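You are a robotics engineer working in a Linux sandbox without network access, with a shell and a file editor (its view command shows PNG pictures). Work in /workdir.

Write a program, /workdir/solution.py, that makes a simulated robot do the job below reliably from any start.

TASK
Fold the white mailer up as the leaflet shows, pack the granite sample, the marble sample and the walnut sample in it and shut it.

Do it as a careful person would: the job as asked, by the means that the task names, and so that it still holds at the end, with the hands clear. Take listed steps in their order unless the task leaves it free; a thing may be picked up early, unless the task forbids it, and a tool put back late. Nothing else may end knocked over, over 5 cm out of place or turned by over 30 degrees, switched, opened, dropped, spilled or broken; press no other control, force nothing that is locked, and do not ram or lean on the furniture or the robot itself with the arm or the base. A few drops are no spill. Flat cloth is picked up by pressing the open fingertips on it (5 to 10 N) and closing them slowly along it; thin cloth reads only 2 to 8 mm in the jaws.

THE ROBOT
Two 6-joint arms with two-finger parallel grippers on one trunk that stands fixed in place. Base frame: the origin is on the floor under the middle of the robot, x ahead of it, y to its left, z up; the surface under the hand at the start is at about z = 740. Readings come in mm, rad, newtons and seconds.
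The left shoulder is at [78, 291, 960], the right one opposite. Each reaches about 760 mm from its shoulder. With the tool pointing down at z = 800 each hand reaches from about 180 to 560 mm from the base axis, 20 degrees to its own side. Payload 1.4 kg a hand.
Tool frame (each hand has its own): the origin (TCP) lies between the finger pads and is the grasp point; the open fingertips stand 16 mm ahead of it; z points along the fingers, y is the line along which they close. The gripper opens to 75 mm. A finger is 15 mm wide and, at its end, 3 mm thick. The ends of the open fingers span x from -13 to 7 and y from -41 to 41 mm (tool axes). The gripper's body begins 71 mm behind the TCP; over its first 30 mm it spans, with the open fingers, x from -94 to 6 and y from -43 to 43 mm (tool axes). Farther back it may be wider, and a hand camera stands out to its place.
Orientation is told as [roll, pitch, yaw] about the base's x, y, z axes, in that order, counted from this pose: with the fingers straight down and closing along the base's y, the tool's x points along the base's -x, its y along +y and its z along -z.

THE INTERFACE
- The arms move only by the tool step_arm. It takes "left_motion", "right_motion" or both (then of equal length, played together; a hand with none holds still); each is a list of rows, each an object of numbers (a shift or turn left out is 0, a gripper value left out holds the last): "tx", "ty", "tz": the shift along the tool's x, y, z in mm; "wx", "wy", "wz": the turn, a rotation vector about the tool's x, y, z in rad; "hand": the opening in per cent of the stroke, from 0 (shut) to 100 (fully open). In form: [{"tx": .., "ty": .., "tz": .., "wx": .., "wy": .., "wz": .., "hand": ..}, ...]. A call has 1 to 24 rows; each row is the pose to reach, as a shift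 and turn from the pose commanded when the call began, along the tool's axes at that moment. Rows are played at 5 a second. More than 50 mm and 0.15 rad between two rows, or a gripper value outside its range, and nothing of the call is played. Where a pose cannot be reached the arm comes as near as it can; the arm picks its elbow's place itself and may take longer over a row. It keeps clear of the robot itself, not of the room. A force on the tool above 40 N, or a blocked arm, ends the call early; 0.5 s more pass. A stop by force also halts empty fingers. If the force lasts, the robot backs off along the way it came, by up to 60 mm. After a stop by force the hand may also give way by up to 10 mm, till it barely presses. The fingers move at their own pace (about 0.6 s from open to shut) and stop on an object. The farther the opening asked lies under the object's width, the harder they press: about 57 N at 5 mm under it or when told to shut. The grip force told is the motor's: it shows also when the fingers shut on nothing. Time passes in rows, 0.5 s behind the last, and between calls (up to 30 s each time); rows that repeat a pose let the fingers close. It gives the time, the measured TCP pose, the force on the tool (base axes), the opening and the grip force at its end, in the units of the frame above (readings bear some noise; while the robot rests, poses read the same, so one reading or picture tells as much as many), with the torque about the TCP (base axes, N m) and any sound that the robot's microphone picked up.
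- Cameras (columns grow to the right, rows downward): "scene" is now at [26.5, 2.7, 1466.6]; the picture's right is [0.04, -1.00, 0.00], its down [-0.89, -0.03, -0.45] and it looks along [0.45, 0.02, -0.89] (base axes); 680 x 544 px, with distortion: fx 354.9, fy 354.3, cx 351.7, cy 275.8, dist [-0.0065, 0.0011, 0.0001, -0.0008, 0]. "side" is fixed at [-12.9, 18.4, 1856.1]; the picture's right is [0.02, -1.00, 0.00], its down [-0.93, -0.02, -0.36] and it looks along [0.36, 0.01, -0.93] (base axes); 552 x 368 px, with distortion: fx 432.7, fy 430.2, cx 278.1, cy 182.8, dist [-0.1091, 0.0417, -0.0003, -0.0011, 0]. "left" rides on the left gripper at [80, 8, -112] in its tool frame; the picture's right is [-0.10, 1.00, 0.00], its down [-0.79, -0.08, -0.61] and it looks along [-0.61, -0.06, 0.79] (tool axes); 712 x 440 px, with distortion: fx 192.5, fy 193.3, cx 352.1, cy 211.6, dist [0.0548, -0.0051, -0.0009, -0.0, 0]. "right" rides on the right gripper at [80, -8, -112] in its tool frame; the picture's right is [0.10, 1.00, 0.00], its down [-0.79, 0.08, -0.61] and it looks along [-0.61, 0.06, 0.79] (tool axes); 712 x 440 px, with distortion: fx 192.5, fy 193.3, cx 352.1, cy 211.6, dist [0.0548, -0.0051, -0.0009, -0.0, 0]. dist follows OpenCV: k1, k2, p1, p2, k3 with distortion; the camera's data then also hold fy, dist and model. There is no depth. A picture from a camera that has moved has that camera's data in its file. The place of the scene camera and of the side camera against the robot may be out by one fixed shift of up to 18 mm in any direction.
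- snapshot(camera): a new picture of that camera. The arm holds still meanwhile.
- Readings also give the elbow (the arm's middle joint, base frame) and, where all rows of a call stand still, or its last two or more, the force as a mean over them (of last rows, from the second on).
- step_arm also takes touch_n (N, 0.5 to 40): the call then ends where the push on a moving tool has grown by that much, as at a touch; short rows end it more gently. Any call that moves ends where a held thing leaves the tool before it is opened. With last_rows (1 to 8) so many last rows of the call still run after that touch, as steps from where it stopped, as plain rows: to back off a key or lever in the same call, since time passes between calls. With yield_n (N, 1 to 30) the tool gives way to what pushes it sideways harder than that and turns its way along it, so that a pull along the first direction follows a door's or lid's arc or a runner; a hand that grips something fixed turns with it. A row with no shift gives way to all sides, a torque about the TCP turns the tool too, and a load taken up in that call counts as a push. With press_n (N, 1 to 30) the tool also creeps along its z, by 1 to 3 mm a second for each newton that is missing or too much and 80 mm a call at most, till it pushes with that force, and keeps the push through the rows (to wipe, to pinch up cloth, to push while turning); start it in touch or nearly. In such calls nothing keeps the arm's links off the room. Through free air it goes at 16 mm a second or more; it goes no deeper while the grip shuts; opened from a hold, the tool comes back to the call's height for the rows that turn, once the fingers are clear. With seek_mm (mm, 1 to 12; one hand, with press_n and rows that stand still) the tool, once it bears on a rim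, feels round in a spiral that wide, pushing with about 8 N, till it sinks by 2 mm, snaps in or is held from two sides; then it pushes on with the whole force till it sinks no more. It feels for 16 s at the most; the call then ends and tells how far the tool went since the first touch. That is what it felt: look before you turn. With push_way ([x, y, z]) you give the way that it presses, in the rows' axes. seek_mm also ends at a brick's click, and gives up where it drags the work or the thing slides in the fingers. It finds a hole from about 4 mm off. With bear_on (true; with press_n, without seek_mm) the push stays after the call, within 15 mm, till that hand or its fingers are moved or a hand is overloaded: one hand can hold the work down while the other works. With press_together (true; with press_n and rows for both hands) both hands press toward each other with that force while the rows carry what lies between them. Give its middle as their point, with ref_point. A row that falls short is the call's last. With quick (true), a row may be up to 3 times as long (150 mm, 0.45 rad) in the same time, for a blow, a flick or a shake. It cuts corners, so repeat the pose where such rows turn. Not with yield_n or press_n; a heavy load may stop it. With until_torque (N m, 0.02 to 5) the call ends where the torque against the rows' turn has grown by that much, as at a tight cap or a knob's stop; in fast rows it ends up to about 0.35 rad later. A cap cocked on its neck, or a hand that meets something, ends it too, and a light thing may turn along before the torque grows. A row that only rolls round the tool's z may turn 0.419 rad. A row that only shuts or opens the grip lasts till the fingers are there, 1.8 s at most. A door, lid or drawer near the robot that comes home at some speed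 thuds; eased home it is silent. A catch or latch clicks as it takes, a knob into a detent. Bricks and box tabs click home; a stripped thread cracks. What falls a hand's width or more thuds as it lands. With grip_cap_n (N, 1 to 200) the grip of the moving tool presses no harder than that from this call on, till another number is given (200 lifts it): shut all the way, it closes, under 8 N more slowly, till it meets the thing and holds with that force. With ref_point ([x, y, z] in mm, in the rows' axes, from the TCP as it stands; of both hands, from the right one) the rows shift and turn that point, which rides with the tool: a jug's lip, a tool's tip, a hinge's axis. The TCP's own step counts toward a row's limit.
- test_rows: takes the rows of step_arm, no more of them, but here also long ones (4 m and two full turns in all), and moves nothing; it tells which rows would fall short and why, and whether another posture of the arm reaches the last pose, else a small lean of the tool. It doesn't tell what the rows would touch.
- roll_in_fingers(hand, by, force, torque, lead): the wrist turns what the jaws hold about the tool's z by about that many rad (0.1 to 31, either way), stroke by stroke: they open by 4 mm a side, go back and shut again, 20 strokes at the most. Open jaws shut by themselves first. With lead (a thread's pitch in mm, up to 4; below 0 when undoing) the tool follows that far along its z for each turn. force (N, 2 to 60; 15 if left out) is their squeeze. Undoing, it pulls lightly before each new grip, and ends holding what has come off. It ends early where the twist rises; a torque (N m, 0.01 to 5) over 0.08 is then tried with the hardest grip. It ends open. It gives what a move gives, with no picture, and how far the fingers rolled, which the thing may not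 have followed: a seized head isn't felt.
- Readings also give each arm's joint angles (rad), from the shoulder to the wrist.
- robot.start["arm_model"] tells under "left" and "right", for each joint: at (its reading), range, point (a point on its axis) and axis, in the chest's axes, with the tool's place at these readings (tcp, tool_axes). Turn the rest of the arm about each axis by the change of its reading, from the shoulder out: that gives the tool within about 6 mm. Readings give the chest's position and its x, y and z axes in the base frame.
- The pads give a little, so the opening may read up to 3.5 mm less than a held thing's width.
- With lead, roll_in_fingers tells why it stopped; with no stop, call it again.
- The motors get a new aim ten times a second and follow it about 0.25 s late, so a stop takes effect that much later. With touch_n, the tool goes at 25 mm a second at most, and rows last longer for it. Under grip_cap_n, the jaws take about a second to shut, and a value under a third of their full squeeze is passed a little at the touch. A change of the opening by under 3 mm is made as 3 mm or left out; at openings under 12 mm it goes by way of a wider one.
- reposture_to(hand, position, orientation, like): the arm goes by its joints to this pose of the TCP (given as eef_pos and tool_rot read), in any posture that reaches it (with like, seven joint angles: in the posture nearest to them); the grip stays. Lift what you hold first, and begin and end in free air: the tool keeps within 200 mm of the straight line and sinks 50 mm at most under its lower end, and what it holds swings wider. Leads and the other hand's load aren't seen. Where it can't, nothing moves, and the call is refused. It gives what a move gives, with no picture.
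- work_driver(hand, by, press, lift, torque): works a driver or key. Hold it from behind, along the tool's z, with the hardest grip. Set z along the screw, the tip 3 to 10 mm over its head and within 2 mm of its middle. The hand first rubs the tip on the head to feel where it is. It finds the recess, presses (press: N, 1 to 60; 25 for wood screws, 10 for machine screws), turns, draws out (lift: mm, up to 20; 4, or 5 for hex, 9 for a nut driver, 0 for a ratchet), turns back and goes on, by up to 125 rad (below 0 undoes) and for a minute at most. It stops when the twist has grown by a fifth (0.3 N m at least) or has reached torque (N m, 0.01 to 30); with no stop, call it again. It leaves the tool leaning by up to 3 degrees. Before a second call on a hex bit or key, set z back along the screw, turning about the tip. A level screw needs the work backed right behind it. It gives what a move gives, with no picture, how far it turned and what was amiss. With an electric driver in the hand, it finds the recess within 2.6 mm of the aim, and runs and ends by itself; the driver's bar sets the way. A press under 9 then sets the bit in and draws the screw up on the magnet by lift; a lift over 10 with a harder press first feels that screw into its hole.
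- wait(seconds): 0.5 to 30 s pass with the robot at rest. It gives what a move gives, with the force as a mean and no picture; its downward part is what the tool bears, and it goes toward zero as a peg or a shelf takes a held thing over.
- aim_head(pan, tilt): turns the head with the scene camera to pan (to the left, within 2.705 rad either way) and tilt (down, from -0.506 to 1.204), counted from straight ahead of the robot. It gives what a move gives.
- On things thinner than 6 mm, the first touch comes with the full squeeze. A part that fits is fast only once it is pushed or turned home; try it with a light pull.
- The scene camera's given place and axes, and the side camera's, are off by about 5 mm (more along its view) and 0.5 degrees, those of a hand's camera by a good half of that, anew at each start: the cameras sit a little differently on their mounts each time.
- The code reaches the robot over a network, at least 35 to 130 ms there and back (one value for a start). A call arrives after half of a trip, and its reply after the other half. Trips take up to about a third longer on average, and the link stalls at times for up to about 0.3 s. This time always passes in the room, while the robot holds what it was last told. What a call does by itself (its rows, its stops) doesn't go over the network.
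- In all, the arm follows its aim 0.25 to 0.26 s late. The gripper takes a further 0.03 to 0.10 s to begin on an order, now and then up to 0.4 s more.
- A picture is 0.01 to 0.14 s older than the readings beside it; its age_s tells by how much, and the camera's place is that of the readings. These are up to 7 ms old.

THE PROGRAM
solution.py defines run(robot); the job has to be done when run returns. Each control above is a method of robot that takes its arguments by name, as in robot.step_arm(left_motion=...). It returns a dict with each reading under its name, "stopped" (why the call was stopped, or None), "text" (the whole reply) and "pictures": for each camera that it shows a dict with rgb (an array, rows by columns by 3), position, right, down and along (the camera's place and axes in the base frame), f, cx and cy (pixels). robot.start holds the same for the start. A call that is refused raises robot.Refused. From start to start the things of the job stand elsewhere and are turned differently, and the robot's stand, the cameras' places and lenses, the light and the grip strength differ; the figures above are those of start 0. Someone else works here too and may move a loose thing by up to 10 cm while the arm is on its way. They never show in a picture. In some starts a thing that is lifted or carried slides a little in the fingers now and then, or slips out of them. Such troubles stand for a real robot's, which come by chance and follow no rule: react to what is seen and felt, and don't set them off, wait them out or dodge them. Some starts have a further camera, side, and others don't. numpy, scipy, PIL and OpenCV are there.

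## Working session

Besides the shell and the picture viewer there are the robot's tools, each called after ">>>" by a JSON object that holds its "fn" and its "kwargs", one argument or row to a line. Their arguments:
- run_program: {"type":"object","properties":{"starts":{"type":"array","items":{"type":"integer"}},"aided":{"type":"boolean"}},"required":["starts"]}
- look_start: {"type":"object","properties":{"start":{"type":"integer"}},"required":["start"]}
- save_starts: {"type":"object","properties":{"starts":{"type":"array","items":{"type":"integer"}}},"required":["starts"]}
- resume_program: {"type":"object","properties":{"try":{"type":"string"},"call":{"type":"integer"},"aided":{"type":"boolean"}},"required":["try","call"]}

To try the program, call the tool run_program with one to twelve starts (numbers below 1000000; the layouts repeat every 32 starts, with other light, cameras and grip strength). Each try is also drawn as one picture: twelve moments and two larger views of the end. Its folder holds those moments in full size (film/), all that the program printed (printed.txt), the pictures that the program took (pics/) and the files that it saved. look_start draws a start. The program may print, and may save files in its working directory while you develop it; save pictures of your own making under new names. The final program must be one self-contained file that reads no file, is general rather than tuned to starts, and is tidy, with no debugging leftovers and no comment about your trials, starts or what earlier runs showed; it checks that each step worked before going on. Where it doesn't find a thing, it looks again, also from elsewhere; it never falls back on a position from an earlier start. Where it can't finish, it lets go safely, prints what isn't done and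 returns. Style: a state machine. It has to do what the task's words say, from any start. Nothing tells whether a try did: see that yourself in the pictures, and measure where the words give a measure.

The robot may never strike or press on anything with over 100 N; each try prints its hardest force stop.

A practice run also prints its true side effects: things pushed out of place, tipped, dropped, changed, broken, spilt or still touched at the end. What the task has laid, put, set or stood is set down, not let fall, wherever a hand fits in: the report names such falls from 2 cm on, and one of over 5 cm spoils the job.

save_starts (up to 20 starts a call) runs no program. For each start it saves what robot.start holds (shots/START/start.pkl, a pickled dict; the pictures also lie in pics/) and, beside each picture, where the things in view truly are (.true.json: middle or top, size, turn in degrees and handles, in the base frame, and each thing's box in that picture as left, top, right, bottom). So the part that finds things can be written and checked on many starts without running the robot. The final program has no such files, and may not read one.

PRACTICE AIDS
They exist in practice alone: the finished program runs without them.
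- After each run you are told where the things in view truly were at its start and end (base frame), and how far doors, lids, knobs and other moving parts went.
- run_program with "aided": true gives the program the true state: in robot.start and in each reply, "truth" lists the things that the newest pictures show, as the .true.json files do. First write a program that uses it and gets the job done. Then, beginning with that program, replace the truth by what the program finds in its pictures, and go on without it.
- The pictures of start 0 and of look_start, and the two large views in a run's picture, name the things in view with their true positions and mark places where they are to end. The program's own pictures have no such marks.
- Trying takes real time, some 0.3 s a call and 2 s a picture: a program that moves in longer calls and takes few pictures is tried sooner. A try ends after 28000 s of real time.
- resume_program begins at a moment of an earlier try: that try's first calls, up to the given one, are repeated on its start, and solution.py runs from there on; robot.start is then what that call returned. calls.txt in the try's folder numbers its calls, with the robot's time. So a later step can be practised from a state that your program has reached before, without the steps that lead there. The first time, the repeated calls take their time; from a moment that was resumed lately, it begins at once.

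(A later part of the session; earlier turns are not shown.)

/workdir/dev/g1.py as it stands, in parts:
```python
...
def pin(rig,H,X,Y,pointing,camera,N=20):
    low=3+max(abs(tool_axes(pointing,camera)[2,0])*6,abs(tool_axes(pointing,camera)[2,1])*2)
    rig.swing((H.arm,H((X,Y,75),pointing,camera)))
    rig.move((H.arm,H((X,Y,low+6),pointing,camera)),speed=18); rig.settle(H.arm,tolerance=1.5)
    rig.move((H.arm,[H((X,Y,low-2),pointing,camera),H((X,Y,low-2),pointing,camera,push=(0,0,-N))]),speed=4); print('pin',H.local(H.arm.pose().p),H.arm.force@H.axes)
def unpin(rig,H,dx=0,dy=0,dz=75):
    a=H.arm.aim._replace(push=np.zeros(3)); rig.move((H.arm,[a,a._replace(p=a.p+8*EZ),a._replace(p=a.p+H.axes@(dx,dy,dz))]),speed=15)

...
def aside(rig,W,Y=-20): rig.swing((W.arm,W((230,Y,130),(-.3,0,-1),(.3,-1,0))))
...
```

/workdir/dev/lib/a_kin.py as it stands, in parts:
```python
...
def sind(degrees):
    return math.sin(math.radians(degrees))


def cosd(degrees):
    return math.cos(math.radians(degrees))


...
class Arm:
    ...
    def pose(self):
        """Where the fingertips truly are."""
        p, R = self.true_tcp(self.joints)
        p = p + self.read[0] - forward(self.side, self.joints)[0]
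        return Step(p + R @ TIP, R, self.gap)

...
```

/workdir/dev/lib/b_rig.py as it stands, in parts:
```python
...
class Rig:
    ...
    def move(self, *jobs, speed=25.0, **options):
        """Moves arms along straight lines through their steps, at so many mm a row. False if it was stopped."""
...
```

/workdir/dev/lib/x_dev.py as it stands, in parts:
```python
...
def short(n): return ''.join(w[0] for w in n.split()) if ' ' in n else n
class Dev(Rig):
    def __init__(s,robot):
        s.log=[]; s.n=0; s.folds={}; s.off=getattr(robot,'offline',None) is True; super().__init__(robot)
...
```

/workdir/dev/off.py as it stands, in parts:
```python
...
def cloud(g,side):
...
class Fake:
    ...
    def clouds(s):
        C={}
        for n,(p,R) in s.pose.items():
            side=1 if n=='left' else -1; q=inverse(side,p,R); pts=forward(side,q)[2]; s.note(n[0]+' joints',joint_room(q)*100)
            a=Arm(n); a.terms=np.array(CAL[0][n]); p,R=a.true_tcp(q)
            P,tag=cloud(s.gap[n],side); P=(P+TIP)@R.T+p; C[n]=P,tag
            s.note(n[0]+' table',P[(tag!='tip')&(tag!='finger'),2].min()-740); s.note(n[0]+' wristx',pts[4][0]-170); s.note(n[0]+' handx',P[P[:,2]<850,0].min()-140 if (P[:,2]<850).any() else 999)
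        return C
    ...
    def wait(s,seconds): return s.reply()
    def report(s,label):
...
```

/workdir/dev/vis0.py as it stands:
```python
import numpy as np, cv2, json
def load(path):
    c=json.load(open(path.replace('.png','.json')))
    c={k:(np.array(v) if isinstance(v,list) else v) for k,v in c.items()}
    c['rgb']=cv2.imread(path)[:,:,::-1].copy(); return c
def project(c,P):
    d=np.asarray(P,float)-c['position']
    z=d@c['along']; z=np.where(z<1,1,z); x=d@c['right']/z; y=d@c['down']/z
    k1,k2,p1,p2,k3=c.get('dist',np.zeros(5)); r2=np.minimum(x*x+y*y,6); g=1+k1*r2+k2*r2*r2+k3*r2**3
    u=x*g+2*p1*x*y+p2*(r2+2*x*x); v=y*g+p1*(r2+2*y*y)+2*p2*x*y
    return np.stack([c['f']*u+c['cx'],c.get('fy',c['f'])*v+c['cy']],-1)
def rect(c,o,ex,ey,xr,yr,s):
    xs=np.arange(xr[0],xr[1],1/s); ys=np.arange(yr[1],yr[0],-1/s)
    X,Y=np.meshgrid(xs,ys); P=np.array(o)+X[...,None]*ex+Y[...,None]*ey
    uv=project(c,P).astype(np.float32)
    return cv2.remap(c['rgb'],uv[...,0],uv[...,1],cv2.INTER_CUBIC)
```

```bash
cd /workdir; cat dev/lib/x_dev.py dev/g0.py dev/g1.py dev/f9.py dev/off.py dev/mk.sh dev/show.py
```

```text
import pickle, time
np.set_printoptions(precision=1,suppress=True,linewidth=170)
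NAMES={'front wall':'front','back wall':'back','lid':'lid','tuck flap':'tuck'}
for e in('left ','right '): NAMES.update({e+'front ear':e+'front ear',e+'back ear':e+'back ear',e+'outer wall':e+'outer',e+'wall top':e+'top',e+'inner wall':e+'inner',e+'lid wing':e+'wing'})
def short(n): return ''.join(w[0] for w in n.split()) if ' ' in n else n
class Dev(Rig):
    def __init__(s,robot):
        s.log=[]; s.n=0; s.folds={}; s.off=getattr(robot,'offline',None) is True; super().__init__(robot)
    def take(s,r):
        super().take(r)
        if r is not s.robot.start:
            s.n+=1
            extra=[l for l in r['text'].split('\n') if l.strip() and (':' not in l or not l.startswith(('left_','right_','left joints','right joints','clock','chest','head','stops so')))]
            if extra: print('   [%d]'%s.n,str(extra)[:230])
    def snap(s,cam,label=''):
        r=s.robot.snapshot(camera=cam); s.n+=1; c=dict(r['pictures'][cam]); d=dict(c); d['png']=cv2.imencode('.png',d.pop('rgb')[:,:,::-1])[1]
        s.truth=r.get('truth') or []; s.T={t['name'][13:]:t for t in s.truth if t['name'].startswith('white mailer')}
        s.seen={NAMES[k]:t['now'] for k,t in s.T.items() if k in NAMES}; s.folds.update(s.seen)
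        s.log.append(dict(cam=cam,pic=d,n=s.n,label=label,truth=s.truth,folds=dict(s.folds),read={k:v for k,v in s.reply.items() if k not in('pictures','truth')},terms={a.name:a.terms for a in s.arms},command={a.name:a.command for a in s.arms}))
        return c
    def save(s):
        if not s.off: pickle.dump(s.log,open('log.pkl','wb'))
    def expect(s,box,**folds):
        box.folds.update({k.replace('_',' '):v for k,v in folds.items()})
        if s.off: s.robot.box=box
    def tell(s,label,hand=None,cam='scene',**folds):
        if hand: s.expect(hand.mailer,**folds)
        if s.off: return s.robot.report(label)
        s.snap(cam,label); m=s.T.get('',{}); t=f"{hand.local(hand.arm.pose().p)} F{hand.arm.force@hand.axes}" if hand else ''
        print(f'[{s.n}]',label,t,'|',*(m.get('centre') or []),m.get('yaw'),m.get('tilt') or '','|',' '.join(f"{short(k)}={v:.0f}" for k,v in s.seen.items() if abs(v)>1.5))
    def truebox(s,cam='scene'):
        if s.off: return s.robot.box
        s.snap(cam,'box'); T=s.T; m=T['']; yaw=m['yaw']; ref={'front wall':(0,-61.5),'back wall':(0,61.5),'left outer wall':(-108.3,0),'right outer wall':(108.3,0)}
        A=np.array([(0,0)]+[ref[k] for k in ref if k in T]); P=np.array([m['centre'][:2]]+[T[k]['pivot'][:2] for k in ref if k in T])
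        if len(A)>3:
            a=A-A.mean(0);b=P-P.mean(0); yaw=yaw+wrap(math.degrees(math.atan2((a[:,0]*b[:,1]-a[:,1]*b[:,0]).sum(),(a*b).sum()))-yaw)/2
        o=P.mean(0)-turn(EZ,yaw)[:2,:2]@A.mean(0); print(f'[{s.n}] box',o,round(yaw,1),' '.join(f"{short(k)}={v:.0f}" for k,v in s.folds.items() if abs(v)>1.5))
        return Mailer(*o,yaw,s.folds)
def setup(robot,st=None):
    rig=Dev(robot)
    if st is None:
        c=[t for t in robot.start['truth'] if t['name']=='white mailer'][0]['centre']
        st=min(CAL,key=lambda k:np.hypot(*(np.array(CAL[k]['o'][:2])-c[:2])))
    for a in rig.arms: a.terms=np.array(CAL[st][a.name]); a.resync()
    return rig
def rest(rig,*arms):
    rig.swing(*[(a,Step(vec(300,300*a.side,900),tool_axes((0,0,-1),(-1,0,0)))) for a in arms or rig.arms])
def drag(rig,box,goal,spots,press=7):
    def step(arm,t,Z,N=0,drive=0):
        m=lambda t:Mailer(*(box.origin+(goal.origin-box.origin)*t)[:2],box.yaw+wrap(goal.yaw-box.yaw)*t).at(*spots[arm],Z)
        return arm.leaned(Step(m(t),tool_axes((0,-.35*arm.side,-1),(-1,.3*arm.side,0)),0,-N*EZ+drive*unit(m(t+.01)-m(t))))
    rig.swing(*[(a,step(a,0,50)) for a in spots]); rig.move(*[(a,step(a,0,8)) for a in spots],speed=15); rig.settle(*spots)
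    rig.move(*[(a,[step(a,0,2),step(a,0,2,press)]) for a in spots],speed=4); print('press',[a.force for a in spots])
    n=max(4,int(max(np.linalg.norm(step(a,1,0).p-step(a,0,0).p) for a in spots)/8))
    rig.move(*[(a,[step(a,i/n,2,press,.55*press) for i in range(n+1)]) for a in spots],speed=50); print('lag',[(a.aim.p-a.pose().p,a.force) for a in spots])
    rig.move(*[(a,[step(a,1,2,press),step(a,1,4),step(a,1,50)]) for a in spots],speed=15)
def pin(rig,H,X,Y,pointing,camera,N=16):
    rig.move((H.arm,H((X,Y,9),pointing,camera)),speed=18); rig.settle(H.arm,tolerance=1.5)
    rig.move((H.arm,[H((X,Y,3),pointing,camera),H((X,Y,2.5),pointing,camera,push=(0,0,-N))]),speed=4); print('pin',H.local(H.arm.pose().p),H.arm.force@H.axes)
def unpin(rig,H,dx=0,dy=0,dz=70):
    a=H.arm.aim._replace(push=np.zeros(3)); rig.move((H.arm,[a,a._replace(p=a.p+6*EZ),a._replace(p=a.p+H.axes@(dx,dy,dz))]),speed=15)
def rest(rig,*arms):
    rig.swing(*[(a,Step(vec(300,300*a.side,900),tool_axes((0,0,-1),(-1,0,0)))) for a in arms or rig.arms])
def pin(rig,H,X,Y,pointing,camera,N=20):
    low=3+max(abs(tool_axes(pointing,camera)[2,0])*6,abs(tool_axes(pointing,camera)[2,1])*2)
    rig.swing((H.arm,H((X,Y,75),pointing,camera)))
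    rig.move((H.arm,H((X,Y,low+6),pointing,camera)),speed=18); rig.settle(H.arm,tolerance=1.5)
    rig.move((H.arm,[H((X,Y,low-2),pointing,camera),H((X,Y,low-2),pointing,camera,push=(0,0,-N))]),speed=4); print('pin',H.local(H.arm.pose().p),H.arm.force@H.axes)
def unpin(rig,H,dx=0,dy=0,dz=75):
    a=H.arm.aim._replace(push=np.zeros(3)); rig.move((H.arm,[a,a._replace(p=a.p+8*EZ),a._replace(p=a.p+H.axes@(dx,dy,dz))]),speed=15)

def brace(rig,W,force):
    H=rig.other(W.arm); return H,H.aim._replace(push=H.aim.push*EZ+W.axes@force)
def swinger(W,hinge,out,P,camera,G=0):
    hinge=vec(*hinge,0); out=vec(*out,0); y=tool_axes(P,camera)[:,1]; off=-y*np.sign(y@out)*G/2
    def S(r,a,z=0,along=0,up=0,side=0):
        d,n=out*cosd(a)+EZ*sind(a),EZ*cosd(a)-out*sind(a)
        return W(hinge+d*r-n*side+z*EZ+off,P,camera,G,n*up-d*along)
    def where():
        p=W.local(W.arm.pose().p)-off-hinge; return vec(math.hypot(p@out,p[2]),math.degrees(math.atan2(p[2],p@out)),p[2])
    return S,where
def engage(rig,W,S,where,r,F,out,low=0):
    A=W.arm
    rig.swing((A,S(r+6,0,60))); rig.move((A,S(r+6,0,8+low)),speed=15); rig.settle(A)
    rig.move((A,[S(r+6,0,low),S(r+6,0,low,0,-7)]),speed=3); z=low if rig.off else where()[2]; s=f'engage z={z:.1f}'
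    rig.move((A,[S(r+6,0,z,F/2,-4-F*.6),S(r-4,0,z,F,-4-F*.9)]),brace(rig,W,vec(*out,0)*F*.55),speed=3); s+=f' {where()} F{A.force@W.axes}'
    rig.move((A,[S(r-4,0,z,F,-F*k) for k in(.9,.6,.3,0)]),speed=3); print(s,f' {where()} F{A.force@W.axes}')
    return z
def scoop(rig,W,hinge,out,r,camera,F,T,top):
    A=W.arm; S,where=swinger(W,hinge,out,-vec(*out,0)*.19-EZ,camera,28); z=engage(rig,W,S,where,r,F,out)
    rig.move((A,[S(r-4,a,z,F,T*min(1,a/18)) for a in np.linspace(0,top,7)]),speed=3); rig.tell(str(where()),W,A.name)
    rig.wait(2.5)
    rig.move((A,[S(r-2,top*.6,0,F*.6,T/2),S(r+3,top*.5),S(r+15,top*.5),S(r+15,top*.5,50)]),brace(rig,W,vec(0,0,0)),speed=10)
def aside(rig,W,Y=-20): rig.swing((W.arm,W((230,Y,130),(-.3,0,-1),(.3,-1,0))))
def front_wall(rig,box):
    W,H=Hand(rig.right,box),Hand(rig.left,box); A=W.arm; t=lambda l,c='scene',**k:rig.tell(l,W,c,**k)
    pin(rig,H,-15,18,(-.6,-.2,-1),(1,0,0),24)
    scoop(rig,W,(32,-61.5),(0,-1),63.2,(1,0,0),13,4,23); t('raised',front=7)
    S,where=swinger(W,(80,-61.5),(0,-1),(-.3,.25,-1),(1,0,0),28); z=engage(rig,W,S,where,62,7,(0,-1),2)
    rig.move((A,[S(59,a,z,7,5*min(1,a/15)) for a in(0,5,10,15,22,30)]),speed=4); t('30',front=35)
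    rig.move((A,[S(58,45,2,5,5),S(56,60,2,2,4.5),S(53,75,2,0,4,2),S(50,90,2,0,4,2)]),speed=6); t('90',front=90)
    rig.move((A,[S(50,a,2,0,4,2) for a in(105,120,138)]),brace(rig,W,vec(0,-1,0)),speed=6); t('138',front=138); rig.wait(5); t('138')
    rig.move((A,[S(50,a,2,0,0,2) for a in(120,100,78)]+[S(70,78),S(100,80)]),speed=12); t('free',front=80)
    aside(rig,W); unpin(rig,H,20,0,90)
def back_wall(rig,box):
    W,H=Hand(rig.right,box),Hand(rig.left,box); A=W.arm; t=lambda l,c='scene',**k:rig.tell(l,W,c,**k)
    pin(rig,H,45,185,(-.3,.3,-1),(1,-.7,0),20)
    scoop(rig,W,(97,195),(1,0),55,(0,-1,0),8,3,40); t('raised',right_wing=14)
    P,C=(-1,.15,-.62),(0,-1,0); Y=195
    rig.move((A,[W((175,Y,40),P,C),W((160,Y,6),P,C)]),speed=12); rig.settle(A)
    rig.move((A,[W((145,Y,4),P,C),W((135,Y,4),P,C,push=(-3,0,0)),W((120,Y,6),P,C,push=(-3,0,0))]),speed=4); t('wedged',right_wing=45)
    unpin(rig,H,0,0,90); pin(rig,H,0,5,(-.55,.2,-1),(1,0,0),20)
    def arc(X,r,a,N=3,side=3): return W((X,61.5+r*cosd(a)+side*sind(a),1.5+r*sind(a)-side*cosd(a)),P,C,0,(0,-N*sind(a),N*cosd(a)))
    rig.move((A,[arc(118,133,6),arc(114,132,15),arc(110,130,30)]),speed=5); t('30',back=25,right_wing=40)
    rig.move((A,[arc(105,128,45),arc(98,125,60),arc(92,122,75,2.5,5),arc(88,120,90,2.5,8),arc(88,120,105,2.5,8)]),speed=8); t('100',back=98,lid=7,right_wing=22)
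    rig.wait(2); rig.move((A,[arc(88,120,a,0,8) for a in(90,75,55)]+[arc(200,120,55,0,8)]),speed=12); t('free',back=55,lid=1)
    aside(rig,W); unpin(rig,H,20,0,100)
def run(robot):
    rig=setup(robot,0)
    try:
        box=rig.truebox(); front_wall(rig,box); back_wall(rig,rig.truebox())
    finally: rig.save()
# offline kinematic + clearance check of /workdir/solution.py: python3 dev/off.py x y yaw
import sys,pickle
exec(open('/workdir/solution.py').read())
from scipy.spatial import cKDTree
def cloud(g,side):
    P=[];tag=[]
    for s in range(0,72,6):
        xb=np.interp(s,[0,51,71],[-6,-50,-90]); t=np.interp(s,[0,26,71],[2,9,22])
        for x in np.linspace(xb,6,max(2,int((6-xb)/10))):
            for sg in(1,-1): P+= [(x,sg*(g/2+t),-s),(x,sg*g/2,-s)]; tag+=['tip' if s<25 else 'finger']*2
    for s in(87,102,117):
        for x in np.linspace(-94,6,8):
            for y in np.linspace(-43,43,7): P.append((x,y,-s)); tag.append('body')
    for s in range(125,220,15):
        for a in range(0,360,30): r=32 if s<160 else 42; P.append((-44+r*cosd(a),r*sind(a),-s)); tag.append('motor')
    for d in np.array(np.meshgrid(*[[-1,0,1]]*3)).reshape(3,-1).T: P.append(vec(80,8*side,-132)+d*16); tag.append('cam')
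    for t in np.linspace(0,1,6): P.append(vec(-10,0,-150)*t+vec(70,8*side,-140)*(1-t)); tag.append('cam')
    return np.array(P),np.array(tag)
GRID={}
for n,(par,cr,way,poly) in PANELS.items():
    c=np.array(poly,np.float32); lo,hi=c.min(0),c.max(0)
    g=[(x,y,1.5) for x in np.arange(lo[0],hi[0]+1,4) for y in np.arange(lo[1],hi[1]+1,4) if cv2.pointPolygonTest(c,(float(x),float(y)),False)>=0]
    GRID[n]=np.array(g+[(*p,1.5) for p in poly])
class Fake:
    offline=True; Refused=RuntimeError
    def __init__(s,box):
        st=pickle.load(open('/workdir/shots/0/start.pkl','rb')); s.box=box; s.worst={}
        s.pose={n:(vec(*st[n+'_eef_pos']),Rotation.from_euler('xyz',st[n+'_tool_rot']).as_matrix()@DOWN) for n in('left','right')}; s.gap=dict(left=75,right=75)
        s.start=s.reply(); s.rows=0
    def reply(s):
        r=dict(stopped=None,text='',clock=0,truth=[dict(name='white mailer',centre=[340,-38,741])])
        for n,(p,R) in s.pose.items():
            q=inverse(1 if n=='left' else -1,p,R)
            r.update({n+'_eef_pos':list(p),n+'_tool_rot':list(Rotation.from_matrix(R@DOWN.T).as_euler('xyz')),n+'_joint angles':list(np.insert(q,2,0)),n+'_contact_force':[0,0,0],n+'_finger_gap':s.gap[n],n+'_finger_force':0})
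        return r
    def note(s,k,v):
        if v<s.worst.get(k,1e9): s.worst[k]=v
    def clouds(s):
        C={}
        for n,(p,R) in s.pose.items():
            side=1 if n=='left' else -1; q=inverse(side,p,R); pts=forward(side,q)[2]; s.note(n[0]+' joints',joint_room(q)*100)
            a=Arm(n); a.terms=np.array(CAL[0][n]); p,R=a.true_tcp(q)
            P,tag=cloud(s.gap[n],side); P=(P+TIP)@R.T+p; C[n]=P,tag
            s.note(n[0]+' table',P[(tag!='tip')&(tag!='finger'),2].min()-740); s.note(n[0]+' wristx',pts[4][0]-170); s.note(n[0]+' handx',P[P[:,2]<850,0].min()-140 if (P[:,2]<850).any() else 999)
        return C
    def step_arm(s,**k):
        base=dict(s.pose); N=len(k.get('left_motion') or k['right_motion']); s.rows+=N
        for i in range(N):
            for n in s.pose:
                if n+'_motion' in k:
                    r=k[n+'_motion'][i]; p,R=base[n]; s.pose[n]=p+R@[r['tx'],r['ty'],r['tz']],R@rot([r['wx'],r['wy'],r['wz']]); s.gap[n]=r['hand']*.75
            if i%2==0 or i==N-1: C=s.clouds(); s.note('hands',cKDTree(C['left'][0]).query(C['right'][0])[0].min())
        return s.reply()
    def wait(s,seconds): return s.reply()
    def report(s,label):
        C=s.clouds(); out=[f'{k}={v:.0f}' for k,v in s.worst.items() if v<(8 if 'joints' in k else 20)]; s.worst={}
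        for pn,g in GRID.items():
            T=cKDTree(s.box.points(pn,g))
            for n,(P,tag) in C.items():
                d=T.query(P)[0]
                for t in('finger','body','motor','cam'):
                    if d[tag==t].min()<(5 if t=='finger' else 9): out.append(f'{n[0]}.{t}~{short(pn)}')
        z=[np.round(s.box.axes.T@s.pose[n][1][:,2],2).tolist() for n in s.pose]
        print(label,z,*out)
a=[float(v) for v in sys.argv[1:4]] or [375,0,-90]
f=Fake(Mailer(*a)); run(f); print('rows',f.rows)
#!/bin/bash
cd /workdir/dev; cat lib/[a-w]_*.py lib/x_dev.py lib/x_cal.py "$@" > ../solution.py; python3 -m py_compile ../solution.py
import sys,pickle,cv2,numpy as np
# show.py run cam|all [n list] [crop x0,y0,x1,y1] [scale] [cols]
run=sys.argv[1]; log=pickle.load(open(f'/workdir/runs/{run}/log.pkl','rb'))
sel=sys.argv[2].split(','); crop=[int(v) for v in sys.argv[3].split(',')] if len(sys.argv)>3 and sys.argv[3]!='-' else None
sc=float(sys.argv[4]) if len(sys.argv)>4 else 1; cols=int(sys.argv[5]) if len(sys.argv)>5 else 3
ims=[]
for e in log:
    if e['cam'] in sel or str(e['n']) in sel:
        im=cv2.imdecode(e['pic']['png'],1)
        if crop: im=im[crop[1]:crop[3],crop[0]:crop[2]]
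        im=cv2.resize(im,None,fx=sc,fy=sc,interpolation=cv2.INTER_CUBIC if sc>1 else cv2.INTER_AREA)
        cv2.putText(im,f"{e['n']} {e['cam']} {e.get('label','')}",(3,14),0,0.5,(0,0,255),1); ims.append(im)
h=max(i.shape[0] for i in ims); w=max(i.shape[1] for i in ims)
ims=[cv2.copyMakeBorder(i,0,h-i.shape[0],0,w-i.shape[1],0) for i in ims]; cols=min(cols,len(ims))
while len(ims)%cols: ims.append(ims[0]*0)
cv2.imwrite('/workdir/view/a.png',np.vstack([np.hstack(ims[i:i+cols]) for i in range(0,len(ims),cols)]))
```

View /workdir/start0/pics/000_scene.png

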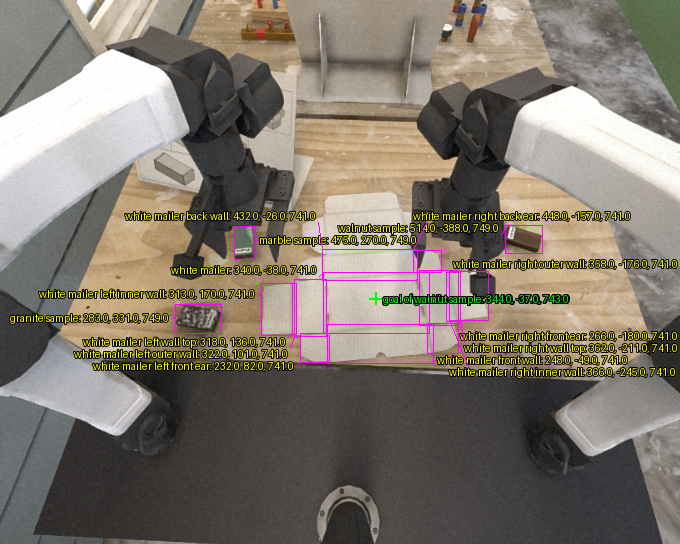

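```bash
cd /workdir; ls shots/0 shots/0/pics; cat shots/0/pics/000_scene.true.json | head -c 5000; ls runs; ls runs/027*/ ; cat dev/tab.py; python3 dev/tab.py
```

```text
shots/0:
pics
start.pkl

shots/0/pics:
000_left.json
000_left.png
000_left.true.json
000_right.json
000_right.png
000_right.true.json
000_scene.json
000_scene.png
000_scene.true.json
000_side.json
000_side.png
000_side.true.json
{"time_s": 0.0, "things": [{"name": "white mailer", "centre": [340.0, -38.0, 741.0], "size": [216.0, 123.0, 3.0], "yaw": -83.0, "tilt": 0, "foot_top_z": [740.0, 743.0], "box": [323, 272, 429, 333]}, {"name": "granite sample", "centre": [283.0, 331.0, 749.0], "size": [44.0, 80.0, 18.0], "yaw": -8.0, "tilt": 0, "foot_top_z": [740.0, 758.0], "box": [175, 304, 221, 333]}, {"name": "white mailer inside", "top": [344.0, -37.0, 743.0], "size": [172.0, 96.0], "yaw": -83.0}, {"name": "marble sample", "centre": [475.0, 270.0, 749.0], "size": [44.0, 80.0, 18.0], "yaw": -80.0, "tilt": 0, "foot_top_z": [740.0, 758.0], "box": [234, 226, 255, 259]}, {"name": "walnut sample", "centre": [514.0, -388.0, 749.0], "size": [44.0, 80.0, 18.0], "yaw": 160.0, "tilt": 0, "foot_top_z": [740.0, 758.0], "box": [505, 225, 542, 253]}, {"name": "white mailer right front ear", "centre": [266.0, -180.0, 741.0], "handles": [[272.0, -202.0, 741.0]], "moves": "turns", "axis": [-0.99, -0.13, 0.0], "pivot": [260.0, -153.0, 741.0], "now": -0.0, "shut_open": [90.0, 0.0], "box": [427, 323, 458, 353]}, {"name": "white mailer right outer wall", "centre": [358.0, -176.0, 741.0], "moves": "turns", "axis": [-0.99, -0.13, 0.0], "pivot": [354.0, -145.0, 741.0], "now": 0.0, "shut_open": [90.0, 0.0], "box": [419, 270, 458, 325]}, {"name": "white mailer right wall top", "centre": [362.0, -211.0, 741.0], "moves": "turns", "axis":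 [-0.99, -0.13, 0.0], "pivot": [362.0, -207.0, 741.0], "now": 0.0, "shut_open": [90.0, 0.0], "box": [446, 272, 460, 321]}, {"name": "white mailer front wall", "centre": [248.0, -49.0, 741.0], "moves": "turns", "axis": [-0.13, 0.99, 0.0], "pivot": [279.0, -45.0, 741.0], "now": 0.0, "shut_open": [90.0, 0.0], "box": [327, 324, 433, 363]}, {"name": "white mailer left inner wall", "centre": [313.0, 170.0, 741.0], "handles": [[311.0, 193.0, 741.0]], "moves": "turns", "axis": [0.99, 0.13, 0.0], "pivot": [317.0, 139.0, 741.0], "now": 0.0, "shut_open": [90.0, 0.0], "box": [261, 283, 292, 335]}, {"name": "white mailer right inner wall", "centre": [366.0, -245.0, 741.0], "handles": [[369.0, -268.0, 741.0]], "moves": "turns", "axis": [-0.99, -0.13, 0.0], "pivot": [362.0, -214.0, 741.0], "now": 0.0, "shut_open": [90.0, 0.0], "box": [449, 271, 488, 320]}, {"name": "white mailer left wall top", "centre": [318.0, 136.0, 741.0], "moves": "turns", "axis": [0.99, 0.13, 0.0], "pivot": [318.0, 132.0, 741.0], "now": 0.0, "shut_open": [90.0, 0.0], "box": [292, 283, 296, 334]}, {"name": "white mailer left outer wall", "centre": [322.0, 101.0, 741.0], "moves": "turns", "axis": [0.99, 0.13, 0.0], "pivot": [326.0, 70.0, 741.0], "now": 0.0, "shut_open": [90.0, 0.0], "box": [294, 279, 326, 336]}, {"name": "white mailer right back ear", "centre": [448.0, -157.0, 741.0], "handles": [[446.0, -180.0, 741.0]], "moves": "turns", "axis": [-0.99, -0.13, 0.0], "pivot": [446.0, -130.0, 741.0], "now": 0.0, "shut_open": [90.0, 0.0], "box": [413, 250, 441, 272]}, {"name": "white mailer left front ear", "centre": [232.0, 82.0, 741.0], "handles": [[233.0, 105.0, 741.0]], "moves": "turns", "axis": [0.99, 0.13, 0.0], "pivot": [234.0, 55.0, 741.0], "now": -0.0, "shut_open": [90.0, 0.0], "box": [300, 333, 329, 362]},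 {"name": "white mailer back wall", "centre": [432.0, -26.0, 741.0], "moves": "turns", "axis": [0.13, -0.99, 0.0], "pivot": [401.0, -30.0, 741.0], "now": -0.0, "shut_open": [90.0, 0.0], "box": [322, 249, 417, 280]}]}003_start0
004_start0
005_start0
005_start12
005_start14
006_start0
007_start0
008_start0
009_start0
010_start0
011_start0
011_start12
011_start14
012_start0
012_start12
013_start0
014_start0
015_start0
016_start0
017_start0
018_start0
019_start0
020_start0
021_start0
022_start0
023_start0
024_start0
025_start0
026_start0
027_start0
calls.txt
film
film.png
log.pkl
pics
printed.txt
solution.py
import sys; sys.path.insert(0,'/workdir/dev')
from vis0 import *
out=[]
for s in range(22):
    c=load(f'/workdir/shots/{s}/pics/000_side.png')
    im=rect(c,[0,0,740],np.array([0,-1.,0]),np.array([1.,0,0]),(-700,700),(50,1000),0.28)
    for x in range(100,1000,100): cv2.line(im,(0,int((1000-x)*.28)),(im.shape[1],int((1000-x)*.28)),(255,0,0) if x==400 else (0,90,255),1) if x in(200,400,600) else None
    cv2.line(im,(196,0),(196,300),(255,0,0),1); cv2.putText(im,str(s),(3,20),0,0.7,(255,255,0),2); out.append(im)
out+=[out[0]*0]*3
cv2.imwrite('/workdir/view/a.png',np.vstack([np.hstack(out[i:i+5]) for i in range(0,25,5)])[:,:,::-1])
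```

View /workdir/view/a.png

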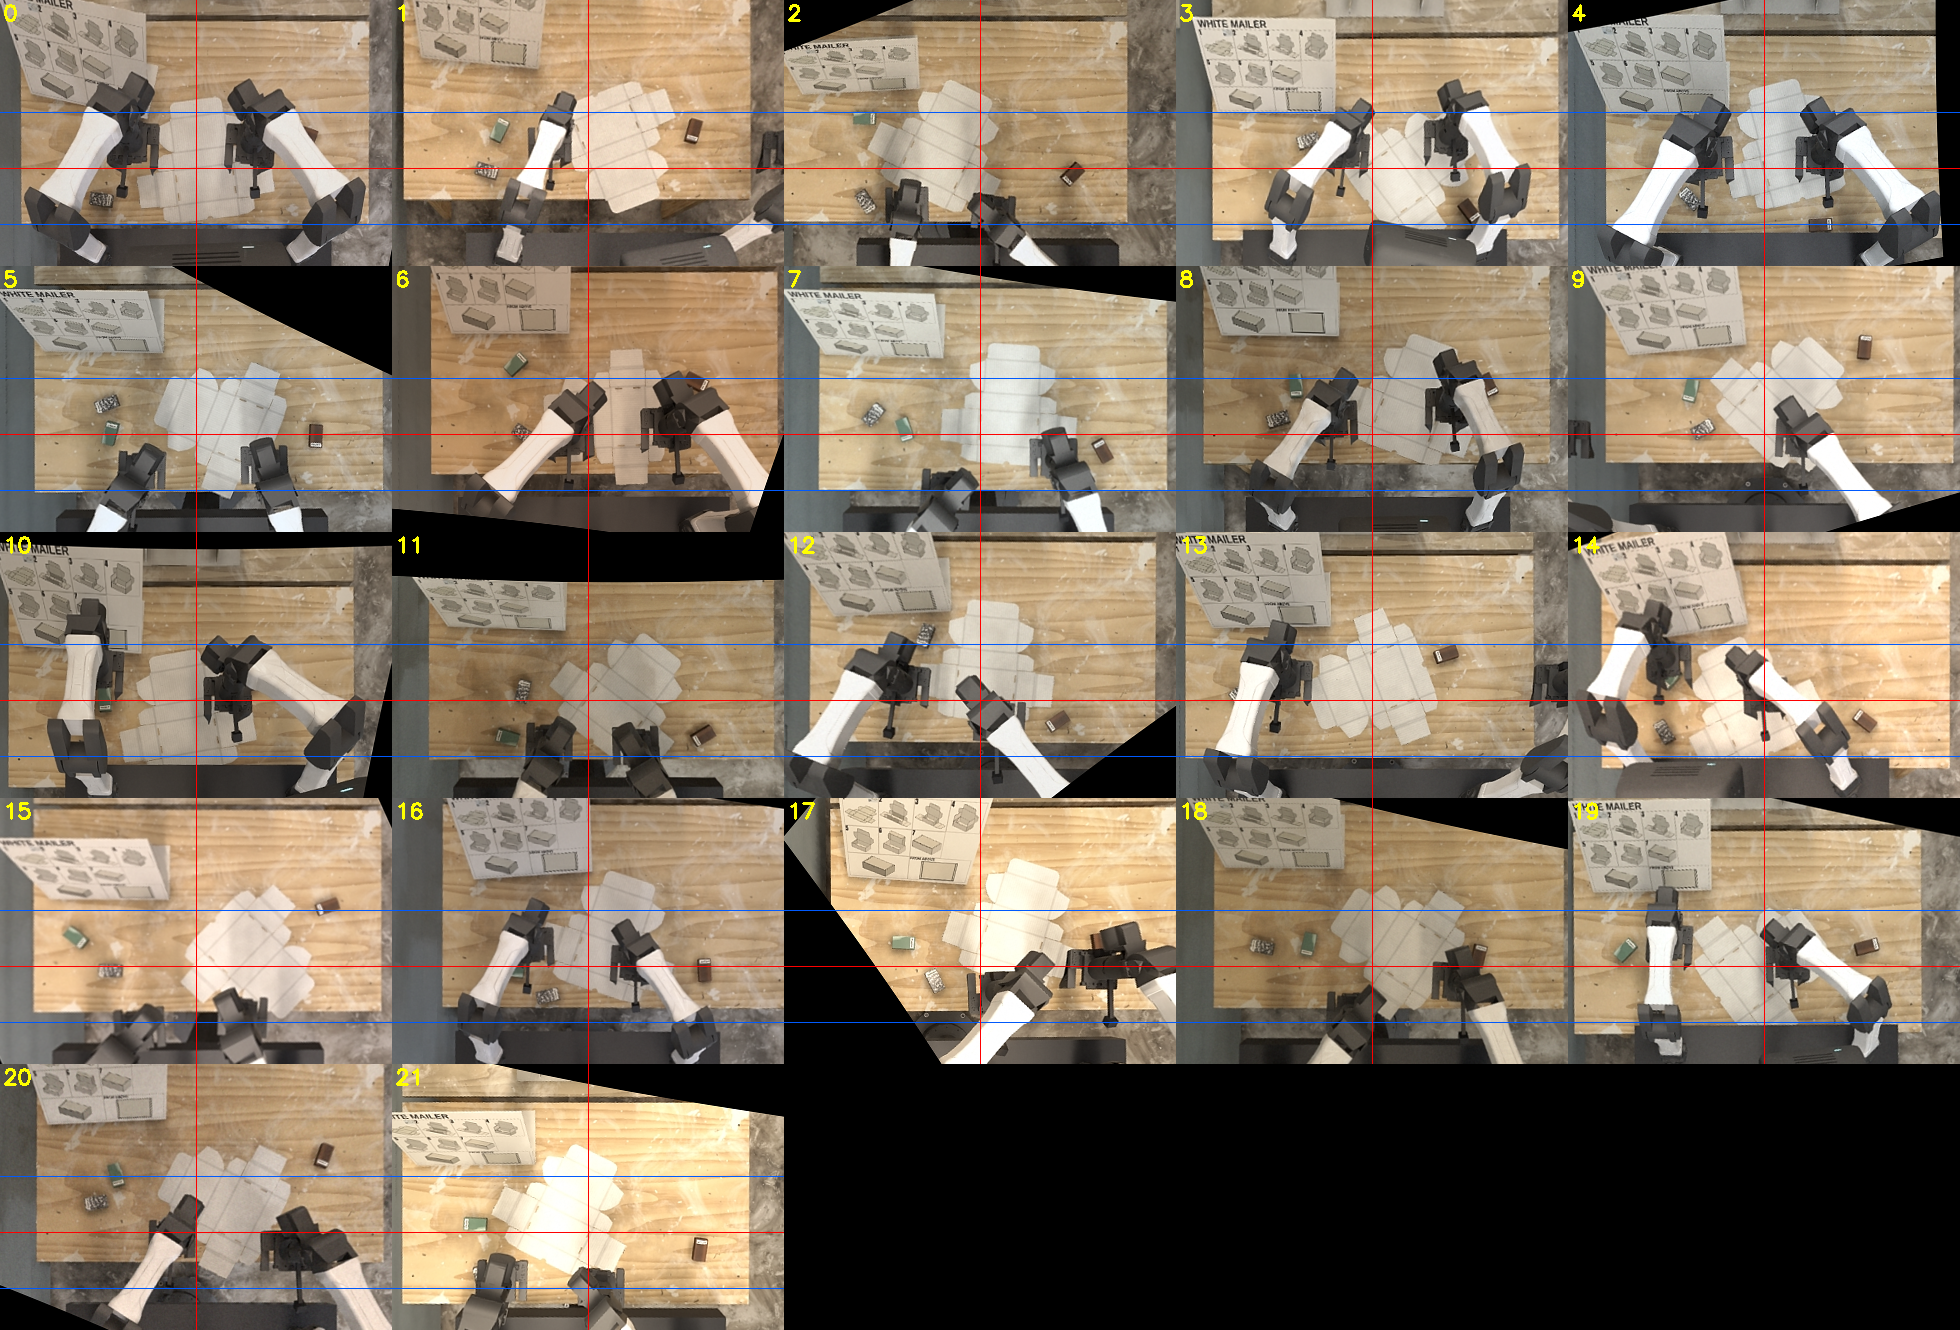

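View /workdir/runs/027_start0/film.png

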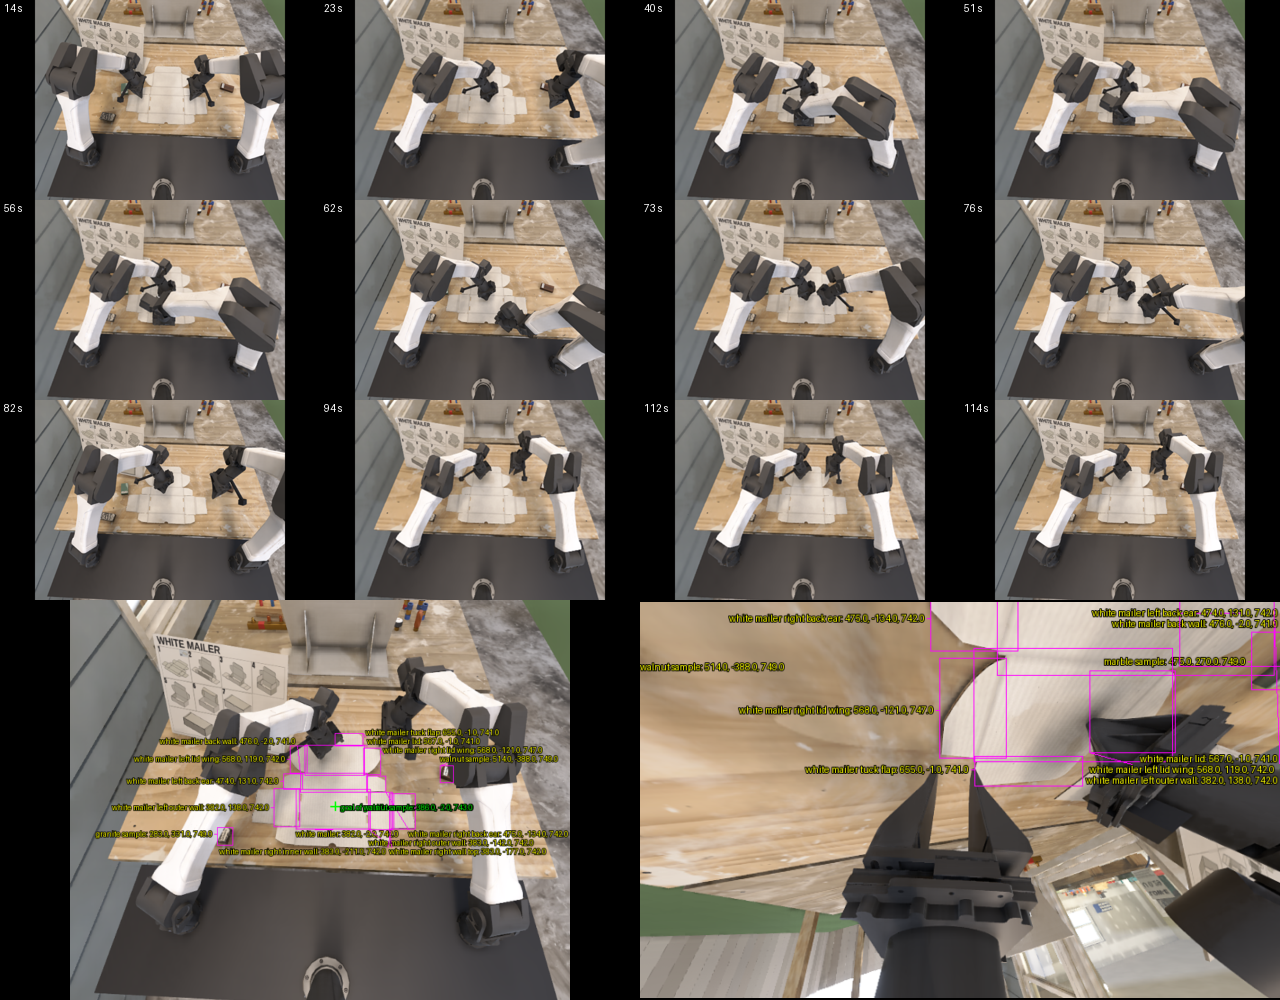

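```bash
cd /workdir/dev; python3 - <<'E'
s=open('g1.py').read()
s=s.replace("""t('raised',front=7)
""","""t('raised',front=7)
    unpin(rig,H,20,0,75); pin(rig,H,22,12,(-.55,0,-1),(0,-1,0),22)
""")
s=s.replace("pin(rig,H,0,5,(-.55,.2,-1),(1,0,0),20)","pin(rig,H,10,5,(-.55,0,-1),(0,-1,0),20)")
open('g1.py','w').write(s)
E
./mk.sh g1.py f9.py; python3 off.py 382 -1.5 -90 | grep -v '^pin\|^engage'
```

```text
[38.3 76.9 37.3] [[0.35, -0.29, -0.89], [-0.0, 0.33, -0.94]] hands=16 l.finger~floor
raised [[0.37, -0.17, -0.91], [0.03, 0.14, -0.99]] l.finger~floor
30 [[0.3, -0.06, -0.95], [-0.28, 0.32, -0.91]] hands=17 l.finger~floor
90 [[0.3, -0.06, -0.95], [-0.28, 0.25, -0.93]] l.finger~floor
138 [[0.31, -0.02, -0.95], [-0.27, 0.21, -0.94]] l.finger~floor
138 [[0.31, -0.02, -0.95], [-0.27, 0.21, -0.94]] l.finger~floor
free [[0.31, -0.02, -0.95], [-0.27, 0.18, -0.95]] l.finger~floor
[38.8 71.  36.7] [[0.26, 0.15, -0.95], [-0.37, 0.18, -0.91]] l.finger~lid
raised [[0.2, 0.15, -0.97], [-0.27, 0.19, -0.94]] l.finger~lid
wedged [[0.2, 0.15, -0.97], [-0.87, 0.12, -0.48]] r table=11 l.finger~lid
30 [[0.32, 0.0, -0.95], [-0.87, 0.08, -0.49]] r table=14 l.finger~floor r.finger~rw
100 [[0.32, 0.0, -0.95], [-0.85, 0.08, -0.52]] l.finger~floor l.finger~back l.body~back l.body~lid l.motor~lid l.motor~tuck l.body~lbe l.body~lw l.motor~lw r.finger~rw
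free [[0.32, 0.0, -0.95], [-0.86, 0.1, -0.51]] l.finger~floor l.finger~back l.body~back l.body~lid l.body~lbe l.body~lw
rows 453
```

```bash
cd /workdir/dev; python3 - <<'E'
s=open('off.py').read()
s=s.replace("""    def report(s,label):
        C=s.clouds(); out=""","""    def report(s,label,arms=()):
        C=s.clouds()
        for a in arms: P,tag=cloud(a.aim.grip,a.side); C[a.name]=P@a.aim.R.T+a.aim.p,tag
        out=""").replace("if d[tag==t].min()<(5 if t=='finger' else 9): out.append(f'{n[0]}.{t}~{short(pn)}')","if d[tag==t].min()<(5 if t=='finger' else 9): out.append(f'{n[0]}.{t}~{short(pn)}')").replace("z=[np.round(s.box.axes.T@s.pose[n][1][:,2],2).tolist() for n in s.pose]","z=[np.round(s.box.axes.T@a.aim.R[:,2],1).tolist() for a in arms]")
open('off.py','w').write(s)
s=open('lib/x_dev.py').read()
s=s.replace("s.robot.report(label)","s.robot.report(label,s.arms)").replace("class Dev(Rig):","def say(*a):\n    if not OFF: print(*a)\nOFF=False\nclass Dev(Rig):").replace("super().__init__(robot)","super().__init__(robot); globals()['OFF']=s.off")
open('lib/x_dev.py','w').write(s)
s=open('g1.py').read()
s=s.replace("print(","say(")
i=s.index("    unpin(rig,H,0,0,90); pin(rig,H,10,5")
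s=s[:i]+"""    unpin(rig,H,0,0,90); pin(rig,H,10,-12,(-.5,.05,-1),(1,0,0),20)
    def arc(X,r,a,N=2.5,side=3): return W((X,61.5+r*cosd(a)+side*sind(a),1.5+r*sind(a)-side*cosd(a)),P,C,0,(0,-N*sind(a),N*cosd(a)))
    rig.move((A,[arc(118,133,6),arc(114,135,15),arc(108,138,30)]),speed=5); t('30',back=25,right_wing=40)
    rig.move((A,[arc(100,142,45),arc(92,148,60),arc(85,155,75,2,5),arc(82,160,92,2,8)]),speed=8); t('90',back=85,lid=7,right_wing=22)
    rig.wait(2); rig.move((A,[arc(82,160,a,0,8) for a in(75,60,46)]),speed=12); t('rest',back=48,lid=1)
    unpin(rig,H,60,0,90); pin(rig,H,160,-20,(-.65,0,-1),(0,-1,0),24)
    rig.move((A,[arc(80,162,a,1.6*min(1,(a-40)/50),8) for a in(60,75,90,105,120)]),speed=10); t('120',back=115,lid=5)
    rig.move((A,[arc(80,162,a,1.6,5) for a in(132,143)]),speed=10); t('140',back=138,lid=5); rig.wait(5)
    rig.move((A,[arc(80,162,a,0,8) for a in(130,115,100,85,70)]+[arc(200,150,70,0,8)]),speed=14); t('free',back=80,lid=1)
    aside(rig,W); unpin(rig,H,40,0,100); t('done')
"""
open('g1.py','w').write(s)
E
./mk.sh g1.py f9.py; python3 off.py 382 -1.5 -90
```

```text
[38.3 76.9 37.3] [[0.5, -0.2, -0.8], [-0.0, 0.2, -1.0]] hands=16
raised [[0.5, -0.2, -0.8], [-0.0, 0.2, -1.0]]
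30 [[0.5, 0.0, -0.9], [-0.3, 0.2, -0.9]] hands=17
90 [[0.5, 0.0, -0.9], [-0.3, 0.2, -0.9]]
138 [[0.5, 0.0, -0.9], [-0.3, 0.2, -0.9]]
138 [[0.5, 0.0, -0.9], [-0.3, 0.2, -0.9]]
free [[0.5, 0.0, -0.9], [-0.3, 0.2, -0.9]]
[38.8 71.  36.7] [[0.3, 0.3, -0.9], [-0.3, 0.2, -0.9]]
raised [[0.3, 0.3, -0.9], [-0.3, 0.2, -0.9]]
wedged [[0.3, 0.3, -0.9], [-0.9, 0.2, -0.5]] r table=11
30 [[0.4, 0.0, -0.9], [-0.8, 0.1, -0.5]] r table=14 r.finger~rw
90 [[0.4, 0.0, -0.9], [-0.8, 0.1, -0.5]] r.finger~rw
rest [[0.4, 0.0, -0.9], [-0.8, 0.1, -0.5]] r.finger~rw
120 [[0.5, 0.0, -0.8], [-0.8, 0.1, -0.5]] r.finger~rw
140 [[0.5, 0.0, -0.8], [-0.8, 0.1, -0.5]]
free [[0.5, 0.0, -0.8], [-0.8, 0.1, -0.5]]
done [[0.5, 0.0, -0.8], [-0.3, -0.0, -1.0]]
rows 552
```

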